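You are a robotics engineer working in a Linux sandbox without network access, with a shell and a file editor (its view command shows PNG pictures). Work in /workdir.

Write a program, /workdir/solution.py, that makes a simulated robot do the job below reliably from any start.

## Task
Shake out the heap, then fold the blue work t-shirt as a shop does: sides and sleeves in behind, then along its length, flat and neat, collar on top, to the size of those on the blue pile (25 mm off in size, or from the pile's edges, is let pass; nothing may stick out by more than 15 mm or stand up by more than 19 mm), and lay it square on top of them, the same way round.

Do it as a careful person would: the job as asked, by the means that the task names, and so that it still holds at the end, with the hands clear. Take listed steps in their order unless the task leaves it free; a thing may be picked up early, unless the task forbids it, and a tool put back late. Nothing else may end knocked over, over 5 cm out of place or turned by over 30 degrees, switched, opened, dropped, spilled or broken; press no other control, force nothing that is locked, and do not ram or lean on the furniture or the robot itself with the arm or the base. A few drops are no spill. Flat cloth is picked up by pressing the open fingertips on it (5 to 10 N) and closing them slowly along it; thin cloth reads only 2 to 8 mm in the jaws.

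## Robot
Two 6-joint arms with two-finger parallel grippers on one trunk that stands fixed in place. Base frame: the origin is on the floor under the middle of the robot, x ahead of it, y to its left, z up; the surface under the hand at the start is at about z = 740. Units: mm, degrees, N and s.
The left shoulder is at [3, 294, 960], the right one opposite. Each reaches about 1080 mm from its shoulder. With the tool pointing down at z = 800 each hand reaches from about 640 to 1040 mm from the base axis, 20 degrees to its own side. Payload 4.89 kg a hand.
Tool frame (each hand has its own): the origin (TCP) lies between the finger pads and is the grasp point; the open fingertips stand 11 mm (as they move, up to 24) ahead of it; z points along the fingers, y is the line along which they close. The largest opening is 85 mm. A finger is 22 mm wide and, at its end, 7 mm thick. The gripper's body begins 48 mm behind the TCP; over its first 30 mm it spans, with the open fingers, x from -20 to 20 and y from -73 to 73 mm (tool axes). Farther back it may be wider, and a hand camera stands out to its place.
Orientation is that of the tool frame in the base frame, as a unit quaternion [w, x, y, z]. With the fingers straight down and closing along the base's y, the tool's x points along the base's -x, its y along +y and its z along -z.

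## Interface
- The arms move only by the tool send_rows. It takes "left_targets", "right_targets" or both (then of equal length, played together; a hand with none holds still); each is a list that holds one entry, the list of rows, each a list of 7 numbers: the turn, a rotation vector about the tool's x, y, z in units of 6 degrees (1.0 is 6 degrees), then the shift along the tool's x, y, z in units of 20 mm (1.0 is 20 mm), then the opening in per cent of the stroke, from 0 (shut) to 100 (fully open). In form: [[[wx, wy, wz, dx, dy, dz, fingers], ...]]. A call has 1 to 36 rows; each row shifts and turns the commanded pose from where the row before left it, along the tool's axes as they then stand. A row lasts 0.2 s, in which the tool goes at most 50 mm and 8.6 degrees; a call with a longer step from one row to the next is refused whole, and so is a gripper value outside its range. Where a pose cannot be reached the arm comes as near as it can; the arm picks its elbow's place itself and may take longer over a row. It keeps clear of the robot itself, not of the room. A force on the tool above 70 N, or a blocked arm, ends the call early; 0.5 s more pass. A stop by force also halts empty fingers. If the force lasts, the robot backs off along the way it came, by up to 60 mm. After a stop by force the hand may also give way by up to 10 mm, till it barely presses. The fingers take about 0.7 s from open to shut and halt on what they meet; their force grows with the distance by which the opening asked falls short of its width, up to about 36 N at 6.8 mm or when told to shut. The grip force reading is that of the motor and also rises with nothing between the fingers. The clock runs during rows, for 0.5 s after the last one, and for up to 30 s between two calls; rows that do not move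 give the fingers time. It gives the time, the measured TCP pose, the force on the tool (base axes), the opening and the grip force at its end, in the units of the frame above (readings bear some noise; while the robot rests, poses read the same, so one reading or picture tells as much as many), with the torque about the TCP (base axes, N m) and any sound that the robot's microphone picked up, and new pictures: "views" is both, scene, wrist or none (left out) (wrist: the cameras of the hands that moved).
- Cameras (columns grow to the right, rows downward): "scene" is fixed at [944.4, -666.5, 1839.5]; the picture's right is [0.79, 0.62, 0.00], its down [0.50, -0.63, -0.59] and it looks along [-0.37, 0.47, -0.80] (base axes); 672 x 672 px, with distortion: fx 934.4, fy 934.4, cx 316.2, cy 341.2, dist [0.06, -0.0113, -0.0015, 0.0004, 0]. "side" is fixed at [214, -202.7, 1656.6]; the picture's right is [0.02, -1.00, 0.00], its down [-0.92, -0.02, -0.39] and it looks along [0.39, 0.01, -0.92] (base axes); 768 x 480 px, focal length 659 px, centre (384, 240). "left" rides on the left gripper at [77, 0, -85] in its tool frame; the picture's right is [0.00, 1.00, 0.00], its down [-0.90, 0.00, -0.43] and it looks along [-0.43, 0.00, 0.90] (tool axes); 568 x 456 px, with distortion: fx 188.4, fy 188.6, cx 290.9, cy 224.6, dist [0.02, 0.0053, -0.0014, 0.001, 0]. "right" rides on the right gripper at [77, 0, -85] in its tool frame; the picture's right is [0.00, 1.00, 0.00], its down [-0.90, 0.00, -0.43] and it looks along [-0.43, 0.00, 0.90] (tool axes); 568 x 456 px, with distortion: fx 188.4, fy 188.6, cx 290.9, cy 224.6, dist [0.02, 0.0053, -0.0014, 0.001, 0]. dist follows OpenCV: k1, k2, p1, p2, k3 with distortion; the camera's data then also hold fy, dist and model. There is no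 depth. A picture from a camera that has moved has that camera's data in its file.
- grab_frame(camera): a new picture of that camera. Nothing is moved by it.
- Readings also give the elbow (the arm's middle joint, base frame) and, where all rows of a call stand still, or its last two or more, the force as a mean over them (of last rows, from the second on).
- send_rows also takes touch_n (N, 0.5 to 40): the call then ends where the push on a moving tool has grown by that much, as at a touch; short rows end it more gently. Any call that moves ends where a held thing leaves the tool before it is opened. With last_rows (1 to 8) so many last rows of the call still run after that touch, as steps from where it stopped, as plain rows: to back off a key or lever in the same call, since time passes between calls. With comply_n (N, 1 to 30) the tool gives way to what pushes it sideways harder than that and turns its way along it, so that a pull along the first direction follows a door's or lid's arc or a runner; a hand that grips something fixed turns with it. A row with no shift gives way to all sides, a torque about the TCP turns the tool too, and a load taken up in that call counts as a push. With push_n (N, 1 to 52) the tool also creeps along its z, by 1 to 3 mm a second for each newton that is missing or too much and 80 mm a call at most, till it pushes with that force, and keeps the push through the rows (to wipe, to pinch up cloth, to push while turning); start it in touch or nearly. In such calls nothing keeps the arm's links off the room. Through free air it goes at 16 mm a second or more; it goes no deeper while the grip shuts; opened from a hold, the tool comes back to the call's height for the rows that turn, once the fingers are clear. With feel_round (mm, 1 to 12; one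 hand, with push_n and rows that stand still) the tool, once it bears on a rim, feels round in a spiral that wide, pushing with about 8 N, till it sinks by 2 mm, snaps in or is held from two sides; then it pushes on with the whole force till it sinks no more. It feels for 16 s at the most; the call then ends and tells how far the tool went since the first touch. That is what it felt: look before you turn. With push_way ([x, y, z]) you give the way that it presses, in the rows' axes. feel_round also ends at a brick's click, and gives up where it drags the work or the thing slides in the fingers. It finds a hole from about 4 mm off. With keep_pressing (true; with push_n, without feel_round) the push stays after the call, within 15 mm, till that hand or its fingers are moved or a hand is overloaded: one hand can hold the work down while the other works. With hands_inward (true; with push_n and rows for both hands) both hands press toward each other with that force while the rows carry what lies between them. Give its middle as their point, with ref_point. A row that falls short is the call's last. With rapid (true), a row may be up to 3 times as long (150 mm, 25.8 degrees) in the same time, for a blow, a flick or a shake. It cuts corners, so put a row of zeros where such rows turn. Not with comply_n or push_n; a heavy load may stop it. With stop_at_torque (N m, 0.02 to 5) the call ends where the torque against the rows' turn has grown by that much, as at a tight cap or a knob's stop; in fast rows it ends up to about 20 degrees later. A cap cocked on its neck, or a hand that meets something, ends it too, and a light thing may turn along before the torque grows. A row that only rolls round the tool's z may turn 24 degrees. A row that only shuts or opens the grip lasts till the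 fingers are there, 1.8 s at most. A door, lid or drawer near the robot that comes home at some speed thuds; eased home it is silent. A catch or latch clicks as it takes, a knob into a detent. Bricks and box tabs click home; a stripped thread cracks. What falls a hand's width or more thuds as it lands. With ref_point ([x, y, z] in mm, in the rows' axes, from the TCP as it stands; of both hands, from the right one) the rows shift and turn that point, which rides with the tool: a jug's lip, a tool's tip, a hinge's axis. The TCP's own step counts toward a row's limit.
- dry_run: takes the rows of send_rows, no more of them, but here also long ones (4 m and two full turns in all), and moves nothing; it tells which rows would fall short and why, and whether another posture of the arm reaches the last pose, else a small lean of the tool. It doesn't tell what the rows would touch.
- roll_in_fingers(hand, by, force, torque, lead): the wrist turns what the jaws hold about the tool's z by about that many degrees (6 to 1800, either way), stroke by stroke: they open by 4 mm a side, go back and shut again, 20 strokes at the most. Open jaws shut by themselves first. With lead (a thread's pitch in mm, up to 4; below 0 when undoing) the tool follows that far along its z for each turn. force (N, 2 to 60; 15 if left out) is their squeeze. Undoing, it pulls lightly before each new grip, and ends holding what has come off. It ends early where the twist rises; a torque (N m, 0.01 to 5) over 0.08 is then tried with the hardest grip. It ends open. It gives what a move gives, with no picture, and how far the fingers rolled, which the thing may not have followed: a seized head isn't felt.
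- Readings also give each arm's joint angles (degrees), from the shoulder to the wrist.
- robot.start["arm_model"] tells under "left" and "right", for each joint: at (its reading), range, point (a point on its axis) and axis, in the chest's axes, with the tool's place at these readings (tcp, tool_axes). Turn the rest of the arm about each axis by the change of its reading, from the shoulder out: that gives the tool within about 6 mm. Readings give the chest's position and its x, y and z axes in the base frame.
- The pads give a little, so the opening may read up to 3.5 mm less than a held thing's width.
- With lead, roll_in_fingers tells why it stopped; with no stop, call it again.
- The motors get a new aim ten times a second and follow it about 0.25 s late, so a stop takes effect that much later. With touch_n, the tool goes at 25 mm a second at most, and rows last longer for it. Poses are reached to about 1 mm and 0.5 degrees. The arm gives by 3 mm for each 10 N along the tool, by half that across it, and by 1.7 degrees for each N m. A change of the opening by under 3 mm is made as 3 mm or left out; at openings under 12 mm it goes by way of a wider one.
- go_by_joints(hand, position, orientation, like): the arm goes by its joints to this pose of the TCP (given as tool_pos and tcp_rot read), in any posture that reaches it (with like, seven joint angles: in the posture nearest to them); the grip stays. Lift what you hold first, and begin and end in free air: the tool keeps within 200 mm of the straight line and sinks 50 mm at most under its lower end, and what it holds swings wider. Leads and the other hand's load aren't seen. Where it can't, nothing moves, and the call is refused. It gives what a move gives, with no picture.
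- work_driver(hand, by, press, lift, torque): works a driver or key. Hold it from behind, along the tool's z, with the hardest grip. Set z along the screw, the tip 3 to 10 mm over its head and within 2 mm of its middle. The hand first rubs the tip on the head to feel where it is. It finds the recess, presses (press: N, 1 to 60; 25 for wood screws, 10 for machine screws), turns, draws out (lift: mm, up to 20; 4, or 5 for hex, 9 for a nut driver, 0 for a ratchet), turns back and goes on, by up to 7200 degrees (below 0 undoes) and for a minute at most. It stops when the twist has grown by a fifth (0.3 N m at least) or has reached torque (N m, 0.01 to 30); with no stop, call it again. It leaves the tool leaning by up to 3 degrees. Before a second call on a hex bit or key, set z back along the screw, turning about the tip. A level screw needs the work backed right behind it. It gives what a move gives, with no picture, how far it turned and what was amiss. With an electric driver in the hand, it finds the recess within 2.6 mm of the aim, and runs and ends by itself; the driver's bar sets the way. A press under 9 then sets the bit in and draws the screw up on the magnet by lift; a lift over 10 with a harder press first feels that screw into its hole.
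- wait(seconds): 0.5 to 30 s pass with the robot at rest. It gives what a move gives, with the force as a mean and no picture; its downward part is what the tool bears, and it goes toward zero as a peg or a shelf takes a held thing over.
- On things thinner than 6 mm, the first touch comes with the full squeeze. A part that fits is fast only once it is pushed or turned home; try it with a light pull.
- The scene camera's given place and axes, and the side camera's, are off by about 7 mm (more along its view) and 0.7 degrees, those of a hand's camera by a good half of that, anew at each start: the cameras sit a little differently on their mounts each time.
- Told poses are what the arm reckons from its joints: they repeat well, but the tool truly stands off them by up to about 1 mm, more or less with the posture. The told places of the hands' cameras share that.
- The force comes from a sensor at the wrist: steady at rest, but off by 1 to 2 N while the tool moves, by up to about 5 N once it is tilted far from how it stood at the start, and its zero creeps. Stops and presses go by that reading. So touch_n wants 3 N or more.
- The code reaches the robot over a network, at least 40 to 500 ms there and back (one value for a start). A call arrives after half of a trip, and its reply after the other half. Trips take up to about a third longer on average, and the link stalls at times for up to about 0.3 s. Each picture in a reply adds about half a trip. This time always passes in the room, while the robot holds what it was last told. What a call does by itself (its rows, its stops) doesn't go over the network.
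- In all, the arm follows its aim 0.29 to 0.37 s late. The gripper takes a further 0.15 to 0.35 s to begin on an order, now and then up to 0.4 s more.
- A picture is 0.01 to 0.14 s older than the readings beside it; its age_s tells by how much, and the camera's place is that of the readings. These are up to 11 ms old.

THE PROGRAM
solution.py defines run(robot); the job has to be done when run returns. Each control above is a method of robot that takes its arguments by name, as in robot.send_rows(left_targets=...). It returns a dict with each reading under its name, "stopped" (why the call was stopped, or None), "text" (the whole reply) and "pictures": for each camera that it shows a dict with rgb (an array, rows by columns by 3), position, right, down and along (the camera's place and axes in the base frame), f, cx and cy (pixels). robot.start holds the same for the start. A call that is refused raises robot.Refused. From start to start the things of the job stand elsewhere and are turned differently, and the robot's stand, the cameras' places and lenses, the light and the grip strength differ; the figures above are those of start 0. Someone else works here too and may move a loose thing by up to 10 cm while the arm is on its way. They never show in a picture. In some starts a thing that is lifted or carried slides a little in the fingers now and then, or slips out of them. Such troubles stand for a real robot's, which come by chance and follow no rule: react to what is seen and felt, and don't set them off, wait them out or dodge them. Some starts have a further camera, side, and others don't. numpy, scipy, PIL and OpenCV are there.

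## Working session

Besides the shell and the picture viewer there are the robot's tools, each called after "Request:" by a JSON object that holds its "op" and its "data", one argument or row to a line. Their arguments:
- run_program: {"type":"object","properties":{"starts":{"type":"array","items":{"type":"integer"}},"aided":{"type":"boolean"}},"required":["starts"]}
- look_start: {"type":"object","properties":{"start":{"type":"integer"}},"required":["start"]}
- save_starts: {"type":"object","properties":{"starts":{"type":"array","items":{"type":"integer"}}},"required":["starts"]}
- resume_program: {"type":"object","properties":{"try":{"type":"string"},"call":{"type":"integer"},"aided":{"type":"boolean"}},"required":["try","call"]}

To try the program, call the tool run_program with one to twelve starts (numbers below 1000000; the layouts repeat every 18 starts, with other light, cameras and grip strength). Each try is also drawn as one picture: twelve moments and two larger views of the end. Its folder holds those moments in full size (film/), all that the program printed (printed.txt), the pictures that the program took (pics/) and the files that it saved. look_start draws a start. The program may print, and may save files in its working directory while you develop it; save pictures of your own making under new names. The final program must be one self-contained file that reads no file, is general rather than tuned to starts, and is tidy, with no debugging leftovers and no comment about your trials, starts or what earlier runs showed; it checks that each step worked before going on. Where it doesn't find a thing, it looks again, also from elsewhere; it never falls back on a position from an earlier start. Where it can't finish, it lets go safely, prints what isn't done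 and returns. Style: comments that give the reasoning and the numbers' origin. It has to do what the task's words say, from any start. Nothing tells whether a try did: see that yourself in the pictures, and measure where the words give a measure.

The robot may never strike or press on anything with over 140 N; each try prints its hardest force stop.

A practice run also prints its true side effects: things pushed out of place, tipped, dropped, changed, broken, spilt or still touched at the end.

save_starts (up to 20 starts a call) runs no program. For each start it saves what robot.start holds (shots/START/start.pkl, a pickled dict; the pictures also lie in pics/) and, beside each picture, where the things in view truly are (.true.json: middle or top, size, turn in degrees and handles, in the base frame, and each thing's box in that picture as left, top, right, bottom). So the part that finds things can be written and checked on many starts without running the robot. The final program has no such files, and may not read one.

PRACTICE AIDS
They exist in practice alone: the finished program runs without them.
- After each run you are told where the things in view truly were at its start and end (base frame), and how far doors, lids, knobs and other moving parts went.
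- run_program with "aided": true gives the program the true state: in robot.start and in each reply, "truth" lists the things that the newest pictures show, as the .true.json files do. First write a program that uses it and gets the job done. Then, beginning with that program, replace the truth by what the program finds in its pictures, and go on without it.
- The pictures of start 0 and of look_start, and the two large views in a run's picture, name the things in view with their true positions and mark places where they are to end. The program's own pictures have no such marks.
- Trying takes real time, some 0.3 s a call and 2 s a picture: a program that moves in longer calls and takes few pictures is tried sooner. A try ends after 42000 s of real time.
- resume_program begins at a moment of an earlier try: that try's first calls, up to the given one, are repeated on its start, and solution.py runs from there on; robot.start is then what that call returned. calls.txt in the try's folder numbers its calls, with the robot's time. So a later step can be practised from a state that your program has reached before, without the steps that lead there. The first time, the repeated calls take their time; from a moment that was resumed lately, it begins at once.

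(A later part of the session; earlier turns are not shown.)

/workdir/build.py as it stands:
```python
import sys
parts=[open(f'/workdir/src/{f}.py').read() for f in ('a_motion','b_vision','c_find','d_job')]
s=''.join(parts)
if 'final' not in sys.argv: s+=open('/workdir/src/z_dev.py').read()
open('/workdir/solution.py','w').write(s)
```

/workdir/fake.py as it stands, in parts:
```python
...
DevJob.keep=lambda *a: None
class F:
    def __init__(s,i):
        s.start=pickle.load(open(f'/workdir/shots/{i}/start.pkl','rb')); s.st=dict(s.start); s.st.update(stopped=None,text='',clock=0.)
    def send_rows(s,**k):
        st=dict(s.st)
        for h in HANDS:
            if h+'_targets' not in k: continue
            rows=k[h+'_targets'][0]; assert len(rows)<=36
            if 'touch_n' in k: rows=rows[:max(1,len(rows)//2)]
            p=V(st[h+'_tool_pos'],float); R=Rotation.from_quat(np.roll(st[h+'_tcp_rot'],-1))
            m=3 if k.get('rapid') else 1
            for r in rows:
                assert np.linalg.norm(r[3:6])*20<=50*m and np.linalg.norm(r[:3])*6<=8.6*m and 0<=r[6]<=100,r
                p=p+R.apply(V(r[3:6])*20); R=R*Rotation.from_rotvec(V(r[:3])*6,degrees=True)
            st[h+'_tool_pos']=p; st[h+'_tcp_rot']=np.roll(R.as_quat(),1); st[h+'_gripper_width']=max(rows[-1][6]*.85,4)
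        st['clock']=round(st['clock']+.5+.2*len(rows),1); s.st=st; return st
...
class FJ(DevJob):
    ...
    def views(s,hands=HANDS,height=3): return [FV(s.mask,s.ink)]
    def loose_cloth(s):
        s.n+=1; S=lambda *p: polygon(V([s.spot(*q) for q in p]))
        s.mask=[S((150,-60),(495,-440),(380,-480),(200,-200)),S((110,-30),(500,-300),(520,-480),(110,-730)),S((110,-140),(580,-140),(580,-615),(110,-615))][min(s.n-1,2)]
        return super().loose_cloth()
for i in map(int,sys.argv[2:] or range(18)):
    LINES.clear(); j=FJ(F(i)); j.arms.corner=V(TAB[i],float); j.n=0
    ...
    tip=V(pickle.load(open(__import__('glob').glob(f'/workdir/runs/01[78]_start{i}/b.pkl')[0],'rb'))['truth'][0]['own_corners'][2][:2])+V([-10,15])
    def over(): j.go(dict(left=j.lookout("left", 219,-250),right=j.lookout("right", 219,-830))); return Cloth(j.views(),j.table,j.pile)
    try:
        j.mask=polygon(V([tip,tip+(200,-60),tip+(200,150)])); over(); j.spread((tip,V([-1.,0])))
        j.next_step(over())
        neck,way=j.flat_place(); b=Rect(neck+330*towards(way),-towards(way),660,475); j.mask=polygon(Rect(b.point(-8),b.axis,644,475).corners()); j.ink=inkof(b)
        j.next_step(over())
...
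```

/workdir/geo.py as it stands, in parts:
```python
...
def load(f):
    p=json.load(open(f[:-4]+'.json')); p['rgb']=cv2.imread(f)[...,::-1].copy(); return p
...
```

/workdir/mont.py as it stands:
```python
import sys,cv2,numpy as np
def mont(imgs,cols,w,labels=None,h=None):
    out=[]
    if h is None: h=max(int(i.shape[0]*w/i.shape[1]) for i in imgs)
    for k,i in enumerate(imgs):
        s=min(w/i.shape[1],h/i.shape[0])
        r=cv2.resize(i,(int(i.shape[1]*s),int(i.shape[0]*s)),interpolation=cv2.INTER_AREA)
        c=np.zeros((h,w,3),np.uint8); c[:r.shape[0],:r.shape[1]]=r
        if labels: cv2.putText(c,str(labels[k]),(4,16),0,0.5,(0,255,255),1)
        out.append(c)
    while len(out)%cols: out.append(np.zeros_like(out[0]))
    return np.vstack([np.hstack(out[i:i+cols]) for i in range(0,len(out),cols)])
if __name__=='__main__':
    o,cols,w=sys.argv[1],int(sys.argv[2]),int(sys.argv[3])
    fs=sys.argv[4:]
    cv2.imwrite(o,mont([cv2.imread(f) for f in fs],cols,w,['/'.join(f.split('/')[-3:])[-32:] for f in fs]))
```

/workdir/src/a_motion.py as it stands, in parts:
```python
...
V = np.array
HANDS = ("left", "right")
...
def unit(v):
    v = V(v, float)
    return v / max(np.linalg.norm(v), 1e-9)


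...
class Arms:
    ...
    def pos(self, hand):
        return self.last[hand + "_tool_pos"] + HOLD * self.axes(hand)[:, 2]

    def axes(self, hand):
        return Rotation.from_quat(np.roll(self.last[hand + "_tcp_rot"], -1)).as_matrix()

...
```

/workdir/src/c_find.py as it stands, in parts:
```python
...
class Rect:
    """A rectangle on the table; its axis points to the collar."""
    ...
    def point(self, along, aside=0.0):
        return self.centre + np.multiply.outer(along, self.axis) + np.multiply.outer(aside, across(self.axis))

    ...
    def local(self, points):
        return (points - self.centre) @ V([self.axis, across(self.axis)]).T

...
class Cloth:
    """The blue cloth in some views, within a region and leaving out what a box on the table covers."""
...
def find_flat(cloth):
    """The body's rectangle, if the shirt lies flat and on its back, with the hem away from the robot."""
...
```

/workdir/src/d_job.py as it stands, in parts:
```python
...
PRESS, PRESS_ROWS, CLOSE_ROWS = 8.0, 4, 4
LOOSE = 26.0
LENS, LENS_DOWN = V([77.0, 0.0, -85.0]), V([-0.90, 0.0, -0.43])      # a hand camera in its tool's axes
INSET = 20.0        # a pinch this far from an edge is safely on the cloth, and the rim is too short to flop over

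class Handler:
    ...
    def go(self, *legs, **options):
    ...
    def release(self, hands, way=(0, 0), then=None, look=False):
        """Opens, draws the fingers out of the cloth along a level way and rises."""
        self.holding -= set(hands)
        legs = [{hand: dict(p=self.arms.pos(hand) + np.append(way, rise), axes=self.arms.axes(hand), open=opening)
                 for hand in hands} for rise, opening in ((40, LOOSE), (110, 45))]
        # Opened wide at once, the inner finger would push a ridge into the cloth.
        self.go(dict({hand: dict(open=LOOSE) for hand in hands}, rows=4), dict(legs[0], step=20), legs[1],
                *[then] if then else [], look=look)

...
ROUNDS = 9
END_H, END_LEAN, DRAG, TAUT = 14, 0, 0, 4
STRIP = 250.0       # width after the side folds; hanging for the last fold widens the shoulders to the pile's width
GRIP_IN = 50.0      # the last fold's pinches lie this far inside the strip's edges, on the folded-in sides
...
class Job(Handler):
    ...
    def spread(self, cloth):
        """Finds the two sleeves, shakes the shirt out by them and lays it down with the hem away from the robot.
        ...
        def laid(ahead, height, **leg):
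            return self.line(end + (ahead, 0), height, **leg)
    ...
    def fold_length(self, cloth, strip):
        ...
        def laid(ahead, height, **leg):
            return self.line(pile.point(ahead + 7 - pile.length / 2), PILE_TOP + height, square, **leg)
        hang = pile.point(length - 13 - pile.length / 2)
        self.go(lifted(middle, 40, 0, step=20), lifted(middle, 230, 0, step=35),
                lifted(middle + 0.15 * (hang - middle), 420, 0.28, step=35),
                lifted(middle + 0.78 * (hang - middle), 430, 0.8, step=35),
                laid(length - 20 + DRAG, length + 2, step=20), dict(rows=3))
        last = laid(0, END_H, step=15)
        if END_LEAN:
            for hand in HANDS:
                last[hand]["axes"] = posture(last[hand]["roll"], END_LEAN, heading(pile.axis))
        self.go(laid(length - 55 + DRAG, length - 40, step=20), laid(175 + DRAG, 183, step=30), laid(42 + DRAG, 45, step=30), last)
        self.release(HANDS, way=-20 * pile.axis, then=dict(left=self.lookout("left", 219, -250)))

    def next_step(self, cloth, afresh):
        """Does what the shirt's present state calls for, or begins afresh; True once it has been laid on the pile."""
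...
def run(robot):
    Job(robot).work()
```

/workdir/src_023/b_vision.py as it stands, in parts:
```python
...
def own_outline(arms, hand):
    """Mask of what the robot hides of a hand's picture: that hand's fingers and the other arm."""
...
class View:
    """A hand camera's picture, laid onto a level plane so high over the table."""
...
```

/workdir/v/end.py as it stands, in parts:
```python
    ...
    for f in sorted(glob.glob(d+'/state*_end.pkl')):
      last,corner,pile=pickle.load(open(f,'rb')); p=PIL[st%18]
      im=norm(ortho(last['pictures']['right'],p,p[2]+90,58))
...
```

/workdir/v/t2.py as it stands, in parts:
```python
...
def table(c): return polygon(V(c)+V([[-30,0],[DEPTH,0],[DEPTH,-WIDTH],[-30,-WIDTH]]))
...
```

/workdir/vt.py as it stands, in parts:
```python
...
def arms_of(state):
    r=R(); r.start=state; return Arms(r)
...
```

```bash
cd /workdir && python - <<'E'
s=open('fake.py').read()
s=s.replace('''    def loose_cloth(s):
        s.n+=1;''','''    def loose_cloth(s,hands=HANDS):
        if len(hands)==2: return super().loose_cloth()
        s.n+=1;''').replace("return super().loose_cloth()\nfor","return super().loose_cloth(hands)\nfor")
s=s.replace("return Cloth(j.views(),j.table,j.pile)","return j.loose_cloth()")
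s=s.replace("over(); j.spread((tip,V([-1.,0])))","j.best_end=180; j.spread(over())").replace("j.next_step(over())","j.next_step(over(),False)")
s=s.replace("class F:\n","class F:\n    Refused=KeyError\n").replace("(200,-60),tip+(200,150)","(250,-60),tip+(250,150)")
s=s.replace("Rect(b.point(-8),b.axis,644,475)","Rect(b.point(-10),b.axis,640,475)")
open('fake.py','w').write(s)
E
time python fake.py 12 2>&1 | tail -60
cat > /tmp/a.py <<'E'
import sys; sys.path.insert(0,'/workdir')
from vt import *
from v.t2 import table
for f in sorted(glob.glob('runs/019_start*/state0*_over.pkl')+glob.glob('runs/023_start*/state0[1-7]_over.pkl')):
    last,corner,pile=pickle.load(open(f,'rb')); A=arms_of(last); p=Rect(**pile)
    o=[o for o in last['truth'] if 'work' in o['name']][0]
    if o['lies_open']<0.7: continue
    c=Cloth([View(last['pictures'][h],own_outline(A,h),3) for h in HANDS],table(corner),p)
    b=c.area>266000 and find_flat(c)
    oc=V(o['own_corners'])[:,:2]; nk=V(o['neck'][:2])
    print(f[5:24],o['lies_open'],int(c.area/1000),b and f'body w {b.width:.0f} neck {b.local(nk)} hem {b.local(oc[:2]).round().tolist()}')
E
python /tmp/a.py
```

```text
0 clock 168.4 flat [  30. -350.] -10
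1 clock 172.0 flat [   0. -350.] -10
    shake_and_lay      NEAR right right row 2 ball 13 21 [  103.2 -1071.2  1574.1]
    shake_and_lay      NEAR right right row 2 ball 13 21 [  103.2 -1071.2  1574.1]
2 clock 169.4 flat [  90. -360.] -5
3 clock 171.6 flat [   0. -350.] -10
4 clock 172.0 flat [  30. -350.] -10
    lay_flat      NEAR left rack row 12 ball 13 24 [ 310.   -46.7 1305.2]
5 clock 169.4 flat [  45. -350.] -10
6 clock 172.2 flat [   0. -350.] -10
    spread   -- rows 5 {'room': 75, 'limits': 7, 'arms': 373} lean {'right': 6}
    shake_and_lay      NEAR right right row 2 ball 13 21 [  102.5 -1070.5  1574.2]
    shake_and_lay      NEAR right right row 2 ball 13 21 [  102.5 -1070.5  1574.2]
7 clock 169.2 flat [  45. -350.] -10
    fold_length   -- rows 39 {'room': 46, 'limits': -158, 'arms': 62} lean {'left': 84, 'right': 12}
    fold_length   -- rows 23 {'room': 50, 'limits': -132, 'arms': 43} lean {'left': 80, 'right': 12}
8 clock 171.8 flat [   0. -350.] -10
9 clock 172.8 flat [  30. -350.] -10
    lay_flat      NEAR left rack row 12 ball 13 24 [ 310.2  -46.6 1305.2]
10 clock 171.6 flat [   0. -350.] -10
11 clock 177.0 flat [  60. -350.] -10
    lay_flat      NEAR left rack row 11 ball 13 23 [ 336.1  -61.1 1294.1]
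12 clock 174.0 flat [  60. -340.] -15
    lay_flat      NEAR left rack row 2 ball 9 20 [ 341.3  -55.4 1096.9]
    lay_flat      NEAR left rack row 0 ball 9 24 [ 329.2  -54.7 1116.3]
    fold_length   -- rows 24 {'room': 18, 'limits': 29, 'arms': 3} lean {'left': 24, 'right': 84}
13 clock 172.2 flat [  15. -350.] -10
14 clock 168.0 flat [  60. -360.] -5
15 clock 173.8 flat [  30. -350.] -10
    lay_flat      NEAR left rack row 12 ball 13 22 [ 311.6  -45.7 1305.3]
16 clock 174.6 flat [  60. -360.] -5
    fold_length      NEAR right right row 23 ball 19 17 [ -177.3 -1078.8   886.7]
    fold_length   -- rows 27 {'room': 16, 'limits': 28, 'arms': 11} lean {'left': 12, 'right': 72}
    fold_length      NEAR right right row 6 ball 19 16 [ -197.3 -1079.9   926.7]
    fold_length      NEAR right right row 0 ball 19 19 [ -176.9 -1077.1  1037.2]
17 clock 164.1 flat [   0. -350.] -10
    shake_and_lay      NEAR right right row 2 ball 13 20 [  103.7 -1071.7  1573.9]
    fold_length   -- rows 17 {'room': 88, 'limits': 9, 'arms': 185} lean {'left': 10, 'right': 66}
    fold_length   -- rows 3 {'room': 128, 'limits': 9, 'arms': 185} lean {'right': 66}
    fold_length   -- rows 9 {'room': 88, 'limits': 9, 'arms': 106} lean {'left': 10, 'right': 66}
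019_start0/state06_ 0.91 304 body w 474 neck [332.3  -3.9] hem [[-321.0, 228.0], [-322.0, -236.0]]
019_start1/state04_ 0.77 250 False
019_start1/state05_ 0.94 315 body w 475 neck [332.4   5.6] hem [[-329.0, 233.0], [-310.0, -235.0]]
019_start12/state06 0.92 311 body w 471 neck [332.6  -4.9] hem [[-322.0, 233.0], [-325.0, -218.0]]
019_start12/state07 0.92 311 body w 472 neck [333.2  -3.1] hem [[-322.0, 233.0], [-323.0, -218.0]]
019_start12/state08 0.92 310 body w 472 neck [333.1   1. ] hem [[-324.0, 232.0], [-322.0, -219.0]]
019_start12/state09 0.92 310 body w 471 neck [332.8  -3. ] hem [[-323.0, 233.0], [-324.0, -218.0]]
019_start17/state05 0.93 310 body w 479 neck [331.6  -1.2] hem [[-338.0, 239.0], [-330.0, -230.0]]
019_start2/state04_ 0.71 231 False
019_start2/state05_ 0.94 319 body w 481 neck [321.5   1.3] hem [[-333.0, 241.0], [-339.0, -224.0]]
019_start3/state05_ 0.71 230 False
019_start3/state06_ 0.91 314 body w 472 neck [337.4  -3.6] hem [[-327.0, 235.0], [-315.0, -219.0]]
023_start1/state05_ 0.71 227 False
023_start1/state06_ 0.9 302 body w 476 neck [331.    2.3] hem [[-328.0, 226.0], [-314.0, -224.0]]
023_start12/state04 0.75 244 False
023_start12/state05 0.89 301 body w 477 neck [329.3  -1.1] hem [[-312.0, 226.0], [-317.0, -222.0]]
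023_start12/state06 0.89 300 body w 476 neck [330.   -1.6] hem [[-311.0, 226.0], [-316.0, -222.0]]
023_start12/state07 0.89 301 body w 476 neck [329.7  -1.2] hem [[-311.0, 226.0], [-316.0, -222.0]]
023_start17/state06 0.9 299 body w 473 neck [340.2  14.6] hem [[-325.0, 232.0], [-319.0, -232.0]]
023_start4/state04_ 0.72 232 False
023_start4/state05_ 0.89 296 body w 470 neck [321.8   2.6] hem [[-317.0, 213.0], [-317.0, -213.0]]
real	0m50.696s
user	0m50.304s
sys	0m0.288s
```

```bash
cd /workdir && python - <<'E'
def sub(f, a, b):
    s=open(f).read(); assert s.count(a)==1, (f,a[:60],s.count(a)); open(f,'w').write(s.replace(a,b))
D='src/d_job.py'
sub(D,'''        # Opened wide at once, the inner finger would push a ridge into the cloth.
''','''        if SWEEP and np.any(way):
            legs = [dict({hand: dict(p=self.arms.pos(hand) + np.append(back * unit(way), rise), axes=self.arms.axes(hand), open=opening)
                          for hand in hands}, rows=rows) for back, rise, opening, rows in SWEEP]
            return self.go(*legs, *[then] if then else [], look=look)
        # Opened wide at once, the inner finger would push a ridge into the cloth.
''')
sub(D,'LOOSE = 26.0\n','LOOSE = 26.0\nSWEEP = None\n')
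sub(D,'STRIP = 250.0','STRIP = 256.0')
E
cat > src/variants.py <<'E'
ROUNDS = 6
SW = [(0, 0, 26, 1), (13, 0, 26, 3), (40, 14, 26, 3), (45, 110, 45, 1)]
E
python build.py; /usr/bin/time -v python fake.py 0 1 2>&1 | grep "Maximum res"; ls queue; mkdir -p queue
v(){ echo "$2" > queue/$1_x.py; }
v 19 "END_LEAN=45"; v 21 "SWEEP=SW"; v 22 "SWEEP=SW;END_H=22"; v 24 "SWEEP=SW;END_LEAN=45"; v 26 "TAUT=10"; v 27 "GRIP_IN=55"; v 35 "DRAG=15"; VAR="END_LEAN=45" python fake.py 15 1 6; sed -i 's/p=PIL\[st%18\]/p=PIL[st%18]/' v/end.py
```

```text
TROUBLE no way that is clear of the furniture
1 clock 145.1 flat [   0. -350.] -10
    shake_and_lay      NEAR right right row 2 ball 13 21 [  103.2 -1071.2  1574.1]
    shake_and_lay      NEAR right right row 2 ball 13 21 [  103.2 -1071.2  1574.1]
    fold_length   -- rows 23 {'room': -46, 'limits': -46, 'arms': 37} lean {'left': 45, 'right': 45}
    fold_length      NEAR right right row 22 ball 5 -46 [   -1.6 -1123.6  1201.9]
6 clock 173.0 flat [   0. -350.] -10
    spread   -- rows 5 {'room': 75, 'limits': 7, 'arms': 373} lean {'right': 6}
    shake_and_lay      NEAR right right row 2 ball 13 21 [  102.5 -1070.5  1574.2]
    shake_and_lay      NEAR right right row 2 ball 13 21 [  102.5 -1070.5  1574.2]
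    fold_length   -- rows 23 {'room': 16, 'limits': -26, 'arms': 37} lean {'left': 56, 'right': 45}
    fold_length      NEAR right right row 22 ball 5 16 [   -7.5 -1061.7  1237.4]
    fold_length   -- rows 25 {'room': 16, 'limits': -26, 'arms': 37} lean {'left': 45, 'right': 45}
    fold_length      NEAR right right row 0 ball 5 16 [   -7.5 -1061.7  1237.4]
    fold_length   -- rows 14 {'room': 80, 'limits': 7, 'arms': 428} lean {'left': 12, 'right': 41}
```

```bash
cd /workdir && python - <<'E'
import subprocess,resource
subprocess.run('python fake.py 0 1',shell=True,capture_output=True); print(resource.getrusage(resource.RUSAGE_CHILDREN).ru_maxrss/1e3)
subprocess.run('python /tmp/a.py',shell=True,capture_output=True); print(resource.getrusage(resource.RUSAGE_CHILDREN).ru_maxrss/1e3)
s=open('src/d_job.py').read()
i,j=s.index('        if END_LEAN:'),s.index('        self.go(laid(length - 55')
open('src/d_job.py','w').write((s[:i]+s[j:]).replace('END_H, END_LEAN, DRAG, TAUT = 14, 0, 0, 4','END_H, DRAG, TAUT = 14, 0, 4'))
E
v(){ echo "$2" > queue/$1_x.py; }; v 19 "SWEEP=SW;END_H=8"; v 24 "SWEEP=SW;DRAG=15"; python build.py; ls queue; free -m; cat /sys/fs/cgroup/memory.max 2>/dev/null
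```

```text
176.98
211.304
19_x.py
21_x.py
22_x.py
24_x.py
26_x.py
27_x.py
35_x.py
               total        used        free      shared  buff/cache   available
Mem:            3984         399        3333          13         474        3585
Swap:              0           0           0
```

Request:
{"op": "run_program", "data": {
  "starts": [18,19,21,22,23,24,26,27,29,30,34,35],
  "aided": true
}}

```text
start 18: the program ran to its end; ended at 218 s after 59 calls; force stops 0; side effects: none; picture: runs/024_start18/film.png
truly, at the start (base frame, mm): blue work t-shirt middle [522.0, -169.0, 780.0], its own corners (two of the hem, then the upper outer ends) [[414.0, -121.0, 742.0], [540.0, -155.0, 741.0], [390.0, -234.0, 741.0], [477.0, -79.0, 741.0]], the middle of its top edge [639.0, -238.0, 745.0], 13% lying open; folded blue work t-shirt middle [537.0, -450.0, 769.0], turned -95.0 degrees; folded blue work t-shirt middle [541.0, -464.0, 749.0], turned -98.0 degrees
truly, at the end (base frame, mm): blue work t-shirt middle [527.0, -459.0, 794.0], its own corners (two of the hem, then the upper outer ends) [[624.0, -323.0, 784.0], [581.0, -574.0, 781.0], [651.0, -551.0, 780.0], [655.0, -402.0, 780.0]], the middle of its top edge [673.0, -430.0, 781.0], 30% lying open; folded blue work t-shirt middle [537.0, -450.0, 769.0], turned -95.0 degrees; folded blue work t-shirt middle [541.0, -464.0, 749.0], turned -98.0 degrees
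['spread', 'shake_an', 'shake_an', 'lay_flat', 'fold_sid', 'fold_len']

start 19: the program ran to its end; ended at 189 s after 50 calls; force stops 0; side effects: none; picture: runs/024_start19/film.png
truly, at the start (base frame, mm): blue work t-shirt middle [704.0, 53.0, 780.0], its own corners (two of the hem, then the upper outer ends) [[587.0, 36.0, 742.0], [711.0, 74.0, 742.0], [628.0, -72.0, 741.0], [617.0, 105.0, 741.0]], the middle of its top edge [840.0, 58.0, 745.0], 13% lying open; folded blue work t-shirt middle [619.0, -309.0, 769.0], turned -92.0 degrees; folded blue work t-shirt middle [625.0, -320.0, 749.0], turned -94.0 degrees
truly, at the end (base frame, mm): blue work t-shirt middle [600.0, -318.0, 792.0], its own corners (two of the hem, then the upper outer ends) [[703.0, -225.0, 797.0], [695.0, -437.0, 782.0], [729.0, -376.0, 780.0], [737.0, -284.0, 780.0]], the middle of its top edge [793.0, -341.0, 781.0], 33% lying open; folded blue work t-shirt middle [619.0, -309.0, 769.0], turned -92.0 degrees; folded blue work t-shirt middle [625.0, -320.0, 749.0], turned -94.0 degrees
['spread', 'shake_an', 'lay_flat', 'fold_sid', 'fold_len']

start 21: the program ran to its end; ended at 230 s after 59 calls; force stops 0; side effects: none; picture: runs/024_start21/film.png
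truly, at the start (base frame, mm): blue work t-shirt middle [557.0, 41.0, 780.0], its own corners (two of the hem, then the upper outer ends) [[440.0, 61.0, 742.0], [570.0, 59.0, 742.0], [445.0, -54.0, 741.0], [490.0, 117.0, 741.0]], the middle of its top edge [687.0, 3.0, 745.0], 13% lying open; folded blue work t-shirt middle [555.0, -354.0, 769.0], turned -89.0 degrees; folded blue work t-shirt middle [561.0, -361.0, 749.0], turned -92.0 degrees
truly, at the end (base frame, mm): blue work t-shirt middle [561.0, -354.0, 794.0], its own corners (two of the hem, then the upper outer ends) [[645.0, -180.0, 742.0], [635.0, -480.0, 786.0], [673.0, -426.0, 787.0], [667.0, -270.0, 787.0]], the middle of its top edge [737.0, -298.0, 786.0], 33% lying open; folded blue work t-shirt middle [555.0, -354.0, 769.0], turned -89.0 degrees; folded blue work t-shirt middle [561.0, -361.0, 749.0], turned -92.0 degrees
['spread', 'shake_an', 'shake_an', 'lay_flat', 'fold_sid', 'fold_len']

start 22: the program ran to its end; ended at 222 s after 57 calls; force stops 1, the hardest at 76 N; side effects: none; picture: runs/024_start22/film.png
truly, at the start (base frame, mm): blue work t-shirt middle [540.0, -84.0, 780.0], its own corners (two of the hem, then the upper outer ends) [[421.0, -80.0, 742.0], [550.0, -64.0, 741.0], [442.0, -194.0, 741.0], [463.0, -18.0, 741.0]], the middle of its top edge [674.0, -103.0, 745.0], 13% lying open; folded blue work t-shirt middle [496.0, -375.0, 769.0], turned -90.0 degrees; folded blue work t-shirt middle [502.0, -384.0, 749.0], turned -93.0 degrees
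truly, at the end (base frame, mm): blue work t-shirt middle [481.0, -396.0, 791.0], its own corners (two of the hem, then the upper outer ends) [[548.0, -291.0, 788.0], [578.0, -480.0, 788.0], [629.0, -524.0, 766.0], [581.0, -362.0, 787.0]], the middle of its top edge [661.0, -408.0, 785.0], 32% lying open; folded blue work t-shirt middle [497.0, -374.0, 769.0], turned -87.0 degrees; folded blue work t-shirt middle [502.0, -384.0, 749.0], turned -92.0 degrees
Trying again: stopped in row 8 (left hand): the arm was blocked (arm near the other arm); the commanded pose is now the measured one.
Trying again: the cloth is no longer where it was seen.
Trying again: stopped in row 3 (left hand): the force on the tool passed its limit at 76 N (the readings are from after the stop); the commanded pose is now the measured one.
['spread', 'shake_an', 'lay_flat', 'fold_sid', 'fold_len', 'put_down', 'spread', 'put_down', 'spread']

start 23: the program ran to its end; ended at 179 s after 50 calls; force stops 0; side effects: none; picture: runs/024_start23/film.png
truly, at the start (base frame, mm): blue work t-shirt middle [532.0, -194.0, 780.0], its own corners (two of the hem, then the upper outer ends) [[413.0, -200.0, 742.0], [541.0, -174.0, 741.0], [444.0, -312.0, 741.0], [450.0, -134.0, 741.0]], the middle of its top edge [667.0, -202.0, 745.0], 13% lying open; folded blue work t-shirt middle [530.0, -496.0, 769.0], turned -88.0 degrees; folded blue work t-shirt middle [536.0, -502.0, 749.0], turned -91.0 degrees
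truly, at the end (base frame, mm): blue work t-shirt middle [517.0, -499.0, 794.0], its own corners (two of the hem, then the upper outer ends) [[625.0, -439.0, 791.0], [628.0, -600.0, 789.0], [608.0, -549.0, 780.0], [602.0, -509.0, 783.0]], the middle of its top edge [699.0, -475.0, 782.0], 31% lying open; folded blue work t-shirt middle [529.0, -496.0, 769.0], turned -88.0 degrees; folded blue work t-shirt middle [536.0, -502.0, 749.0], turned -91.0 degrees
['spread', 'shake_an', 'lay_flat', 'fold_sid', 'fold_len']

start 24: the program ran to its end; ended at 229 s after 59 calls; force stops 0; side effects: none; picture: runs/024_start24/film.png
truly, at the start (base frame, mm): blue work t-shirt middle [679.0, 20.0, 780.0], its own corners (two of the hem, then the upper outer ends) [[562.0, 46.0, 742.0], [692.0, 37.0, 741.0], [562.0, -70.0, 741.0], [616.0, 99.0, 741.0]], the middle of its top edge [806.0, -24.0, 745.0], 13% lying open; folded blue work t-shirt middle [629.0, -303.0, 769.0], turned -95.0 degrees; folded blue work t-shirt middle [633.0, -317.0, 749.0], turned -98.0 degrees
truly, at the end (base frame, mm): blue work t-shirt middle [608.0, -303.0, 793.0], its own corners (two of the hem, then the upper outer ends) [[706.0, -243.0, 798.0], [697.0, -422.0, 788.0], [717.0, -353.0, 780.0], [717.0, -295.0, 784.0]], the middle of its top edge [802.0, -322.0, 781.0], 32% lying open; folded blue work t-shirt middle [629.0, -303.0, 769.0], turned -95.0 degrees; folded blue work t-shirt middle [633.0, -317.0, 749.0], turned -98.0 degrees
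['spread', 'shake_an', 'shake_an', 'lay_flat', 'fold_sid', 'fold_len']

start 26: the program ran to its end; ended at 209 s after 59 calls; force stops 0; side effects: none; picture: runs/024_start26/film.png
truly, at the start (base frame, mm): blue work t-shirt middle [689.0, 22.0, 780.0], its own corners (two of the hem, then the upper outer ends) [[584.0, 78.0, 742.0], [707.0, 35.0, 742.0], [553.0, -34.0, 741.0], [650.0, 115.0, 741.0]], the middle of its top edge [801.0, -55.0, 745.0], 13% lying open; folded blue work t-shirt middle [590.0, -349.0, 769.0], turned -77.0 degrees; folded blue work t-shirt middle [594.0, -350.0, 749.0], turned -80.0 degrees
truly, at the end (base frame, mm): blue work t-shirt middle [578.0, -367.0, 793.0], its own corners (two of the hem, then the upper outer ends) [[657.0, -282.0, 784.0], [680.0, -439.0, 782.0], [693.0, -369.0, 789.0], [699.0, -326.0, 783.0]], the middle of its top edge [779.0, -327.0, 778.0], 33% lying open; folded blue work t-shirt middle [590.0, -349.0, 769.0], turned -77.0 degrees; folded blue work t-shirt middle [594.0, -350.0, 749.0], turned -80.0 degrees
['spread', 'shake_an', 'shake_an', 'lay_flat', 'fold_sid', 'fold_len']

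start 27: the program ran to its end; ended at 215 s after 59 calls; force stops 0; side effects: none; picture: runs/024_start27/film.png
truly, at the start (base frame, mm): blue work t-shirt middle [551.0, -105.0, 780.0], its own corners (two of the hem, then the upper outer ends) [[436.0, -74.0, 742.0], [565.0, -88.0, 741.0], [430.0, -190.0, 741.0], [491.0, -23.0, 741.0]], the middle of its top edge [677.0, -154.0, 745.0], 13% lying open; folded blue work t-shirt middle [523.0, -349.0, 769.0], turned -87.0 degrees; folded blue work t-shirt middle [528.0, -354.0, 749.0], turned -89.0 degrees
truly, at the end (base frame, mm): blue work t-shirt middle [503.0, -370.0, 793.0], its own corners (two of the hem, then the upper outer ends) [[591.0, -231.0, 803.0], [610.0, -458.0, 783.0], [588.0, -384.0, 787.0], [597.0, -344.0, 782.0]], the middle of its top edge [695.0, -392.0, 781.0], 31% lying open; folded blue work t-shirt middle [524.0, -352.0, 769.0], turned -84.0 degrees; folded blue work t-shirt middle [529.0, -354.0, 749.0], turned -87.0 degrees
['spread', 'shake_an', 'shake_an', 'lay_flat', 'fold_sid', 'fold_len']

start 29: the program ran to its end; ended at 178 s after 48 calls; force stops 0; side effects: none; picture: runs/024_start29/film.png
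truly, at the start (base frame, mm): blue work t-shirt middle [454.0, -151.0, 780.0], its own corners (two of the hem, then the upper outer ends) [[335.0, -158.0, 742.0], [463.0, -131.0, 742.0], [366.0, -269.0, 741.0], [372.0, -92.0, 741.0]], the middle of its top edge [589.0, -159.0, 745.0], 13% lying open; folded blue work t-shirt middle [439.0, -493.0, 769.0], turned -89.0 degrees; folded blue work t-shirt middle [445.0, -500.0, 749.0], turned -92.0 degrees
truly, at the end (base frame, mm): blue work t-shirt middle [472.0, -499.0, 796.0], its own corners (two of the hem, then the upper outer ends) [[550.0, -437.0, 784.0], [547.0, -624.0, 781.0], [561.0, -535.0, 780.0], [538.0, -507.0, 787.0]], the middle of its top edge [610.0, -487.0, 781.0], 28% lying open; folded blue work t-shirt middle [439.0, -493.0, 769.0], turned -89.0 degrees; folded blue work t-shirt middle [445.0, -500.0, 749.0], turned -92.0 degrees
Trying again: stopped in row 5 (left hand): the arm was blocked (arm near the other arm); the commanded pose is now the measured one.
Trying again: stopped in row 6 (left hand): the arm was blocked (arm near the other arm); the commanded pose is now the measured one.
Trying again: stopped in row 6 (left hand): the arm was blocked (arm near the other arm); the commanded pose is now the measured one.
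^^^^^^^^^^^^^^^^^^^^^^^^^^^^^^^^^^^^^^^^^^^^^^^^^^^^^^^^^^^^^^^^^^^^^^^^^^^^^^^^^^^^^^^^^^^^^^^
  File "solution.py", line 622, in go
    raise Trouble(stopped)
<run_path>.Trouble: stopped in row 1 (left hand): the arm was blocked (arm near the other arm); the commanded pose is now the measured one

['spread', 'shake_an', 'lay_flat', 'fold_sid', 'fold_len', 'put_down', 'put_down']

start 30: the program ran to its end; ended at 192 s after 55 calls; force stops 0; side effects: none; picture: runs/024_start30/film.png
truly, at the start (base frame, mm): blue work t-shirt middle [471.0, -233.0, 780.0], its own corners (two of the hem, then the upper outer ends) [[359.0, -273.0, 742.0], [474.0, -211.0, 742.0], [420.0, -371.0, 741.0], [376.0, -199.0, 741.0]], the middle of its top edge [603.0, -203.0, 745.0], 13% lying open; folded blue work t-shirt middle [446.0, -572.0, 769.0], turned -87.0 degrees; folded blue work t-shirt middle [451.0, -578.0, 749.0], turned -90.0 degrees
truly, at the end (base frame, mm): blue work t-shirt middle [429.0, -580.0, 795.0], its own corners (two of the hem, then the upper outer ends) [[533.0, -496.0, 785.0], [549.0, -658.0, 783.0], [530.0, -598.0, 788.0], [526.0, -571.0, 789.0]], the middle of its top edge [605.0, -562.0, 781.0], 30% lying open; folded blue work t-shirt middle [446.0, -572.0, 769.0], turned -87.0 degrees; folded blue work t-shirt middle [451.0, -578.0, 749.0], turned -90.0 degrees
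Trying again: stopped in row 6 (left hand): the arm was blocked (arm near the other arm); the commanded pose is now the measured one.
Trying again: too little of the shirt is to be seen.
Trying again: no end of the shirt is within reach.
['spread', 'shake_an', 'lay_flat', 'fold_sid', 'fold_len', 'put_down', 'put_down', 'spread']

start 34: the program ran to its end; ended at 258 s after 76 calls; force stops 0; side effects: none; picture: runs/024_start34/film.png
truly, at the start (base frame, mm): blue work t-shirt middle [489.0, -77.0, 780.0], its own corners (two of the hem, then the upper outer ends) [[373.0, -47.0, 742.0], [503.0, -60.0, 742.0], [369.0, -163.0, 741.0], [428.0, 4.0, 741.0]], the middle of its top edge [615.0, -125.0, 745.0], 13% lying open; folded blue work t-shirt middle [465.0, -510.0, 769.0], turned -86.0 degrees; folded blue work t-shirt middle [470.0, -514.0, 749.0], turned -89.0 degrees
truly, at the end (base frame, mm): blue work t-shirt middle [415.0, -23.0, 749.0], its own corners (two of the hem, then the upper outer ends) [[421.0, 247.0, 742.0], [483.0, 320.0, 742.0], [641.0, -132.0, 749.0], [401.0, -271.0, 746.0]], the middle of its top edge [402.0, -307.0, 742.0], 54% lying open; folded blue work t-shirt middle [465.0, -510.0, 769.0], turned -86.0 degrees; folded blue work t-shirt middle [470.0, -514.0, 749.0], turned -89.0 degrees
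Trying again: no way that is clear of the furniture.
Trying again: stopped in row 14 (left hand): the held thing left the tool; the commanded pose is now the measured one.
['spread', 'shake_an', 'shake_an', 'lay_flat', 'fold_sid', 'fold_len', 'put_down', 'put_down', 'spread', 'shake_an']

start 35: the program ran to its end; ended at 234 s after 59 calls; force stops 0; side effects: none; picture: runs/024_start35/film.png
truly, at the start (base frame, mm): blue work t-shirt middle [664.0, 1.0, 780.0], its own corners (two of the hem, then the upper outer ends) [[557.0, 53.0, 742.0], [681.0, 14.0, 742.0], [529.0, -59.0, 741.0], [621.0, 93.0, 741.0]], the middle of its top edge [778.0, -72.0, 745.0], 13% lying open; folded blue work t-shirt middle [627.0, -258.0, 769.0], turned -99.0 degrees; folded blue work t-shirt middle [630.0, -268.0, 749.0], turned -102.0 degrees
truly, at the end (base frame, mm): blue work t-shirt middle [612.0, -263.0, 793.0], its own corners (two of the hem, then the upper outer ends) [[733.0, -214.0, 787.0], [700.0, -357.0, 787.0], [693.0, -299.0, 788.0], [714.0, -288.0, 790.0]], the middle of its top edge [799.0, -300.0, 781.0], 31% lying open; folded blue work t-shirt middle [627.0, -258.0, 769.0], turned -99.0 degrees; folded blue work t-shirt middle [630.0, -268.0, 749.0], turned -102.0 degrees
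['spread', 'shake_an', 'shake_an', 'lay_flat', 'fold_sid', 'fold_len']
```

```bash
cd /workdir && python v/end.py 024 | cut -c1-260
```

```text
024_start18 top 51.0 mid [-9, -10, 15] neck [134, 32, 2] corners [[140, 131, 10], [-169, 121, 17], [-190, -101, 25], [122, -194, -19]] own [[76, 134, 5], [55, -120, 2], [122, -91, 1], [113, 58, 1]]
024_start19 top 45.0 mid [-19, -10, 13] neck [175, -26, 2] corners [[142, 152, 12], [-178, 125, 8], [-190, -123, 13], [142, -164, 11]] own [[81, 87, 18], [80, -125, 3], [112, -63, 1], [117, 29, 1]]
024_start21 top 54.0 mid [6, 0, 15] neck [183, 53, 7] corners [[98, 181, -30], [-159, 138, 5], [-179, -98, 21], [160, -171, -12]] own [[93, 172, -37], [78, -127, 7], [117, -74, 8], [113, 82, 8]]
024_start22 top 41.0 mid [-15, -21, 12] neck [165, -33, 6] corners [[142, 153, 4], [-187, 127, 11], [-186, -101, 15], [135, -207, -19]] own [[52, 84, 9], [82, -105, 9], [133, -149, -13], [85, 13, 8]]
024_start23 top 43.0 mid [-13, -3, 15] neck [170, 15, 3] corners [[139, -164, -1], [159, 150, 4], [-172, 124, 15], [-177, -125, 13]] own [[97, 54, 12], [94, -107, 10], [76, -56, 1], [72, -16, 4]]
024_start24 top 45.0 mid [-21, -2, 14] neck [174, -4, 2] corners [[142, 150, 13], [-185, 133, 23], [-185, -121, 11], [144, -147, 3]] own [[71, 66, 19], [78, -113, 9], [92, -42, 1], [87, 16, 5]]
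024_start26 top 42.0 mid [-16, -15, 14] neck [189, -21, -1] corners [[159, -164, -10], [159, 140, 19], [-183, 118, 9], [-183, -136, 22]] own [[80, 50, 5], [67, -108, 3], [96, -43, 10], [111, -2, 4]]
024_start27 top 47.0 mid [-21, -20, 14] neck [170, -52, 2] corners [[159, -149, 14], [140, 137, 7], [-174, 108, 20], [-189, -146, 9]] own [[74, 114, 24], [81, -113, 4], [63, -38, 8], [74, 1, 3]]
024_start30 top 43.0 mid [-17, -7, 16] neck [159, 2, 2] corners [[159, -143, 4], [149, 135, 32], [-185, 116, 24], [-179, -134, 18]] own [[91, 71, 6], [98, -91, 4], [83, -30, 9], [80, -3, 10]]
024_start34 top 6.0 mid [-16, 489, -30] neck [-49, 207, -37] corners [[104, 825, -37], [-120, 819, -13], [-188, 220, -18], [177, 295, -23]] own [[9, 758, -37], [76, 827, -37], [202, 365, -30], [-47, 243, -33]]
024_start35 top 39.0 mid [-14, -7, 14] neck [176, -15, 2] corners [[165, 132, 18], [-172, 131, 18], [-193, -118, 23], [153, -160, 13]] own [[98, 60, 8], [88, -86, 8], [72, -30, 9], [91, -16, 11]]
```

View /workdir/v/e.png

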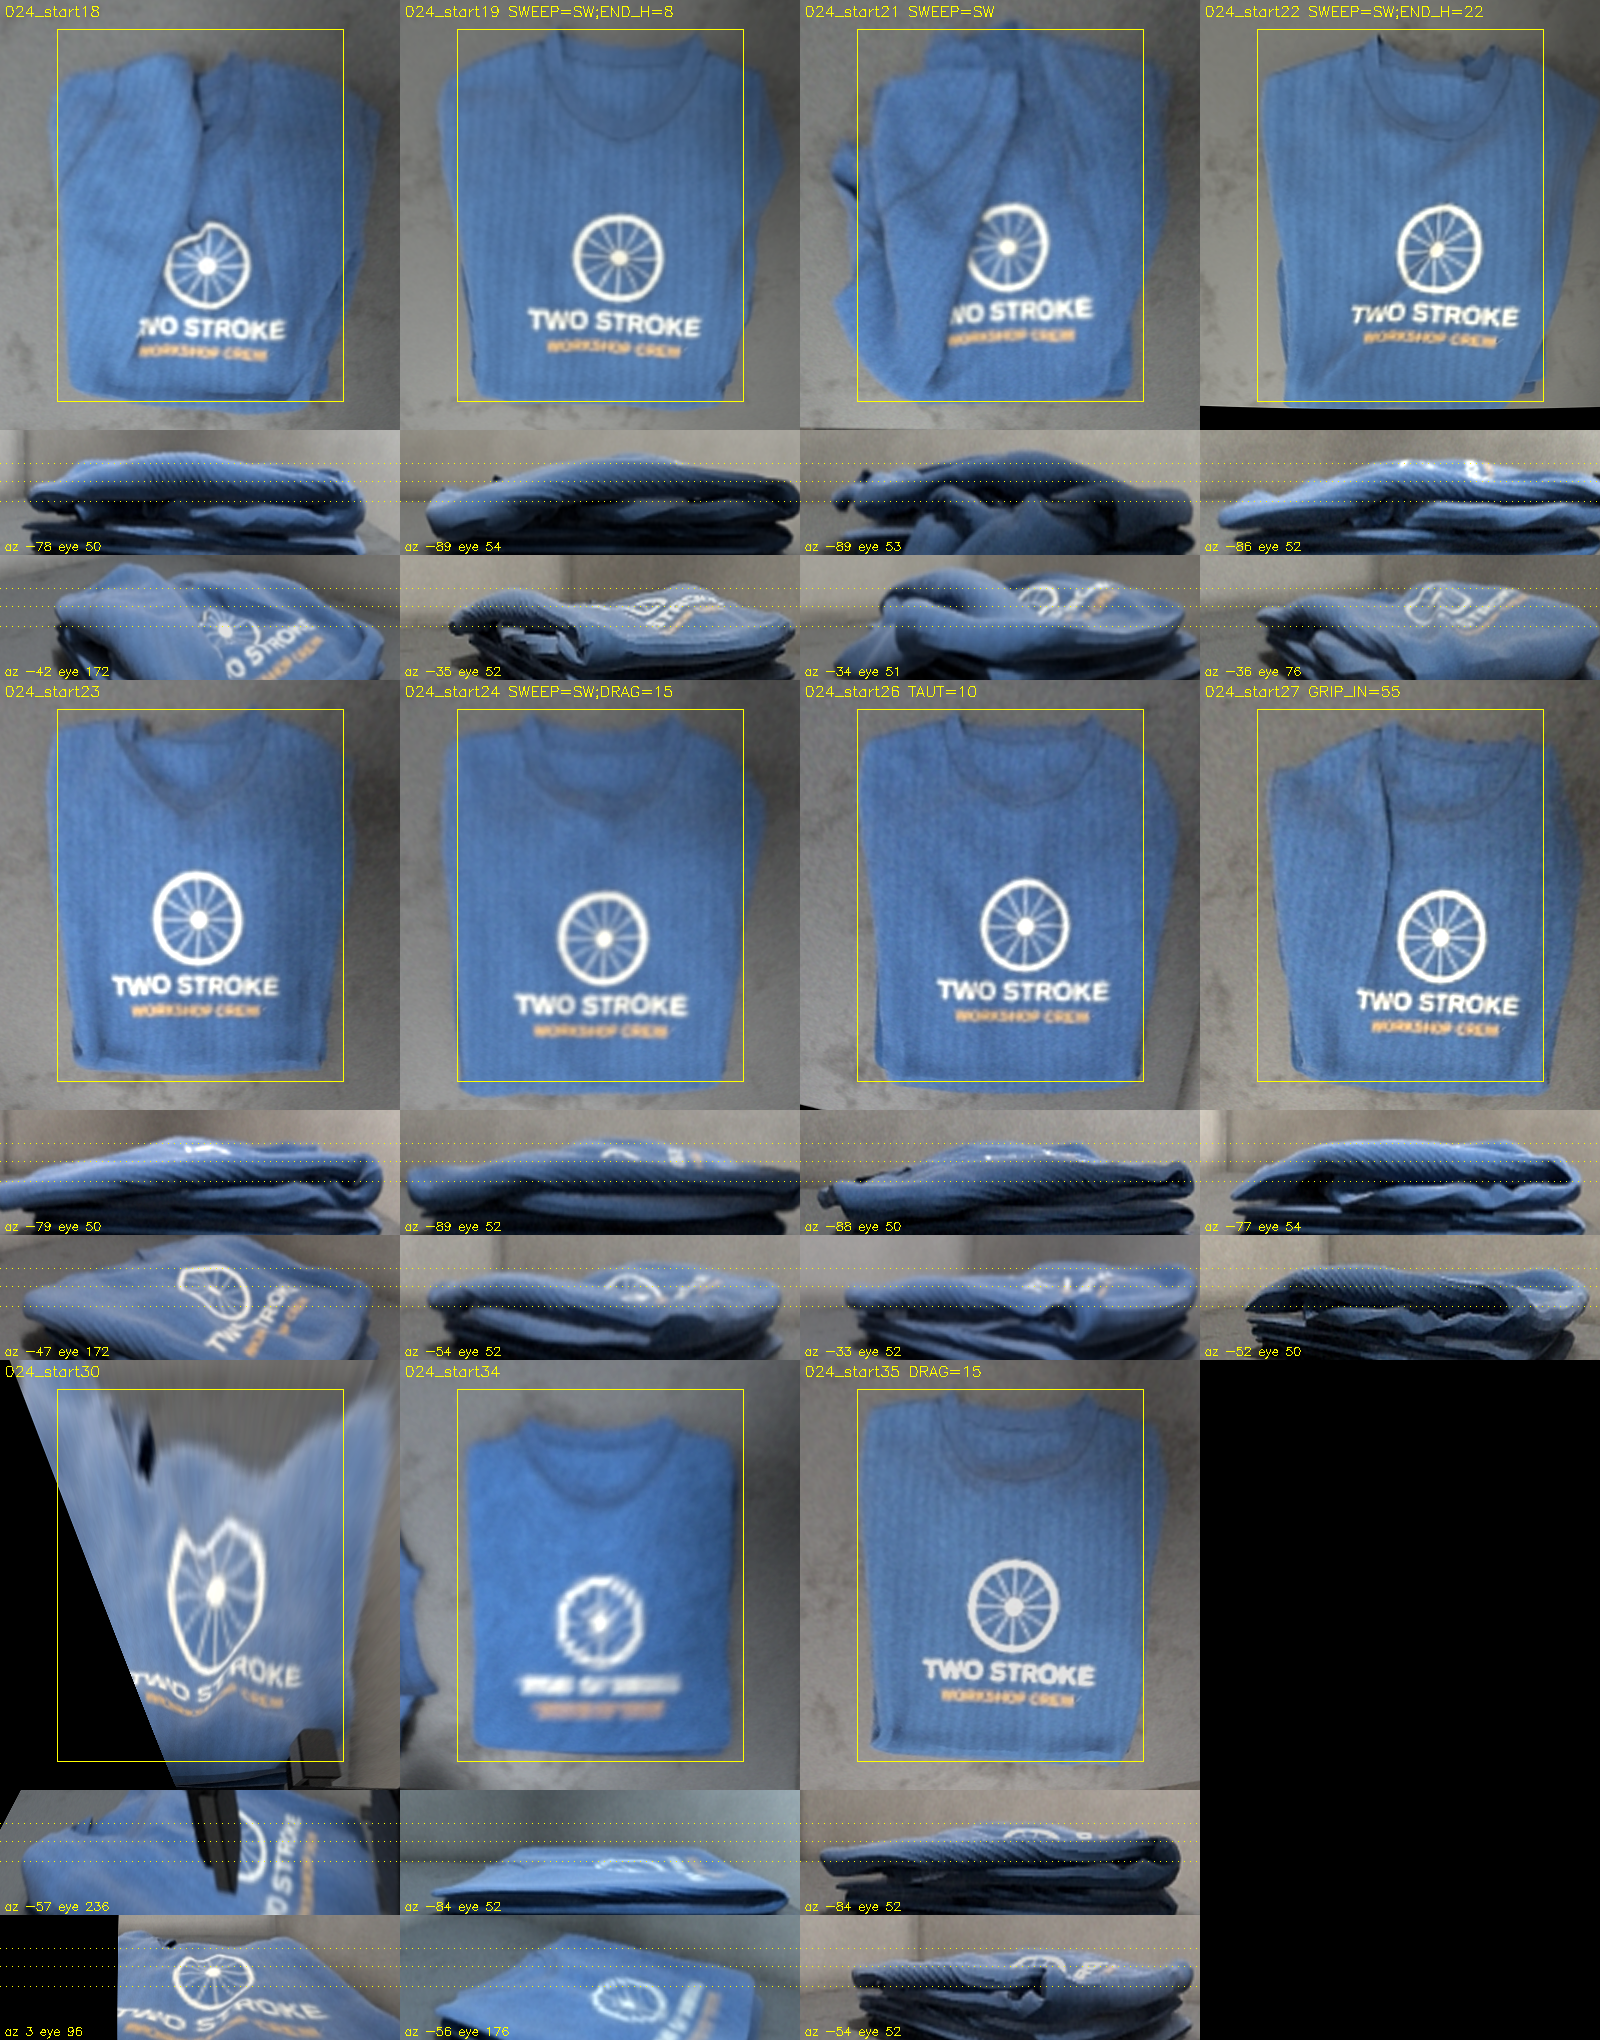

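```bash
cd /workdir && python - <<'E'
import pickle,glob
last,_,_=pickle.load(open(glob.glob('runs/024_start35/state*_end.pkl')[0],'rb'))
for o in last['truth']: print(o)
E
for s in 18 19 21 22 23 24 26 27 29 30 34 35; do echo "$s $(grep "'strip'" runs/024_start$s/log.txt | head -1 | sed "s/.*'strip'//; s/array//") | $(sed -n '/===== fold_length/,$p' runs/024_start$s/log.txt | grep -A400 PINCH | grep " w " | head -10 | sed 's/.* w //' | awk '{printf "%s/%d ", $1,$2}')"; done
```

```text
{'name': 'blue work t-shirt', 'centre': [612.0, -263.0, 793.0], 'corners': [[811.0, -153.0, 797.0], [478.0, -102.0, 797.0], [418.0, -344.0, 802.0], [753.0, -440.0, 792.0]], 'top_z': 818.0, 'own_corners': [[733.0, -214.0, 787.0], [700.0, -357.0, 787.0], [693.0, -299.0, 788.0], [714.0, -288.0, 790.0]], 'lies_open': 0.31, 'neck': [799.0, -300.0, 781.0]}
{'name': 'folded blue work t-shirt', 'centre': [627.0, -258.0, 769.0], 'size': [286.0, 372.0, 20.0], 'yaw': -99.0, 'tilt': 0, 'foot_top_z': [760.0, 779.0]}
{'name': 'folded blue work t-shirt', 'centre': [630.0, -268.0, 749.0], 'size': [286.0, 372.0, 20.0], 'yaw': -102.0, 'tilt': 0, 'foot_top_z': [736.0, 762.0]}
18 , ([ 163.8, -301.6]), 90.2, 246) | 44.5/0 44.1/0 3.1/33 3.5/33 3.1/33 3.1/34 2.7/33 3.1/33 2.7/34 3.1/33 
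19 , ([ 172.2, -348.3]), 91.2, 249) | 44.5/0 43.9/0 6.5/6 5.2/26 6.0/4 5.2/26 3.9/44 4.4/44 3.9/43 4.4/43 
21 , ([ 172.9, -339.5]), 91.1, 259) | 44.0/0 44.0/0 4.3/13 3.5/3 3.5/28 2.4/28 3.5/28 2.4/29 3.5/28 2.4/28 
22 , ([ 150.9, -322.4]), 92.5, 238) | 44.8/0 44.5/0 4.4/20 3.6/18 4.4/20 3.6/32 4.0/19 3.2/31 4.0/19 3.2/31 
23 , ([ 172.6, -323.5]), 89.4, 251) | 44.4/0 44.9/0 5.5/20 6.0/26 5.5/20 6.0/25 4.8/32 5.5/24 4.8/33 5.5/24 
24 , ([ 169.8, -323.7]), 90.9, 259) | 43.7/0 44.3/0 7.1/17 7.8/9 7.1/17 6.8/8 5.9/16 4.7/20 5.9/15 5.3/19 
26 , ([ 163.1, -376.4]), 91.0, 254) | 44.9/0 43.9/0 5.6/23 5.6/25 5.6/23 5.6/26 5.3/22 5.3/24 5.0/22 5.3/24 
27 , ([ 165.4, -310.5]), 90.0, 253) | 44.9/0 43.9/0 3.6/22 6.0/12 3.6/23 4.8/22 3.1/22 4.1/22 3.1/21 4.1/23 
29 , ([ 167.6, -369.8]), 90.5, 254) | 44.5/0 44.5/0 6.5/13 5.2/28 6.5/12 5.2/27 4.9/43 4.9/26 4.3/44 4.0/44 
30 , ([ 159.4, -364.4]), 89.5, 258) | 44.9/0 44.9/0 5.3/14 7.9/16 4.8/20 7.9/16 4.8/20 6.7/13 4.3/20 5.3/20 
34 , ([ 168.1, -358.6]), 89.7, 253) | 44.5/0 44.5/0 6.5/12 6.8/9 6.1/11 6.8/8 5.1/20 4.8/20 0.0/17 4.8/21 
35 , ([ 167. , -308.4]), 90.4, 256) | 43.6/0 43.9/0 6.1/19 5.8/26 6.1/19 4.7/42 4.7/43 4.3/42 4.3/42 4.3/43 
```

```bash
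cd /workdir && python mont.py v/a.png 6 300 $(for s in 18 21 27 23 24 35; do ls runs/024_start$s/look*over.png | tail -2 | head -1; done) $(for s in 18 21 27 23 24 35; do ls runs/024_start$s/look*over.png | tail -1; done); ls runs/024_start18/film
```

```text
00_0s.png
01_14s.png
02_34s.png
03_47s.png
04_66s.png
05_80s.png
06_100s.png
07_117s.png
08_140s.png
09_164s.png
10_204s.png
11_218s.png
```

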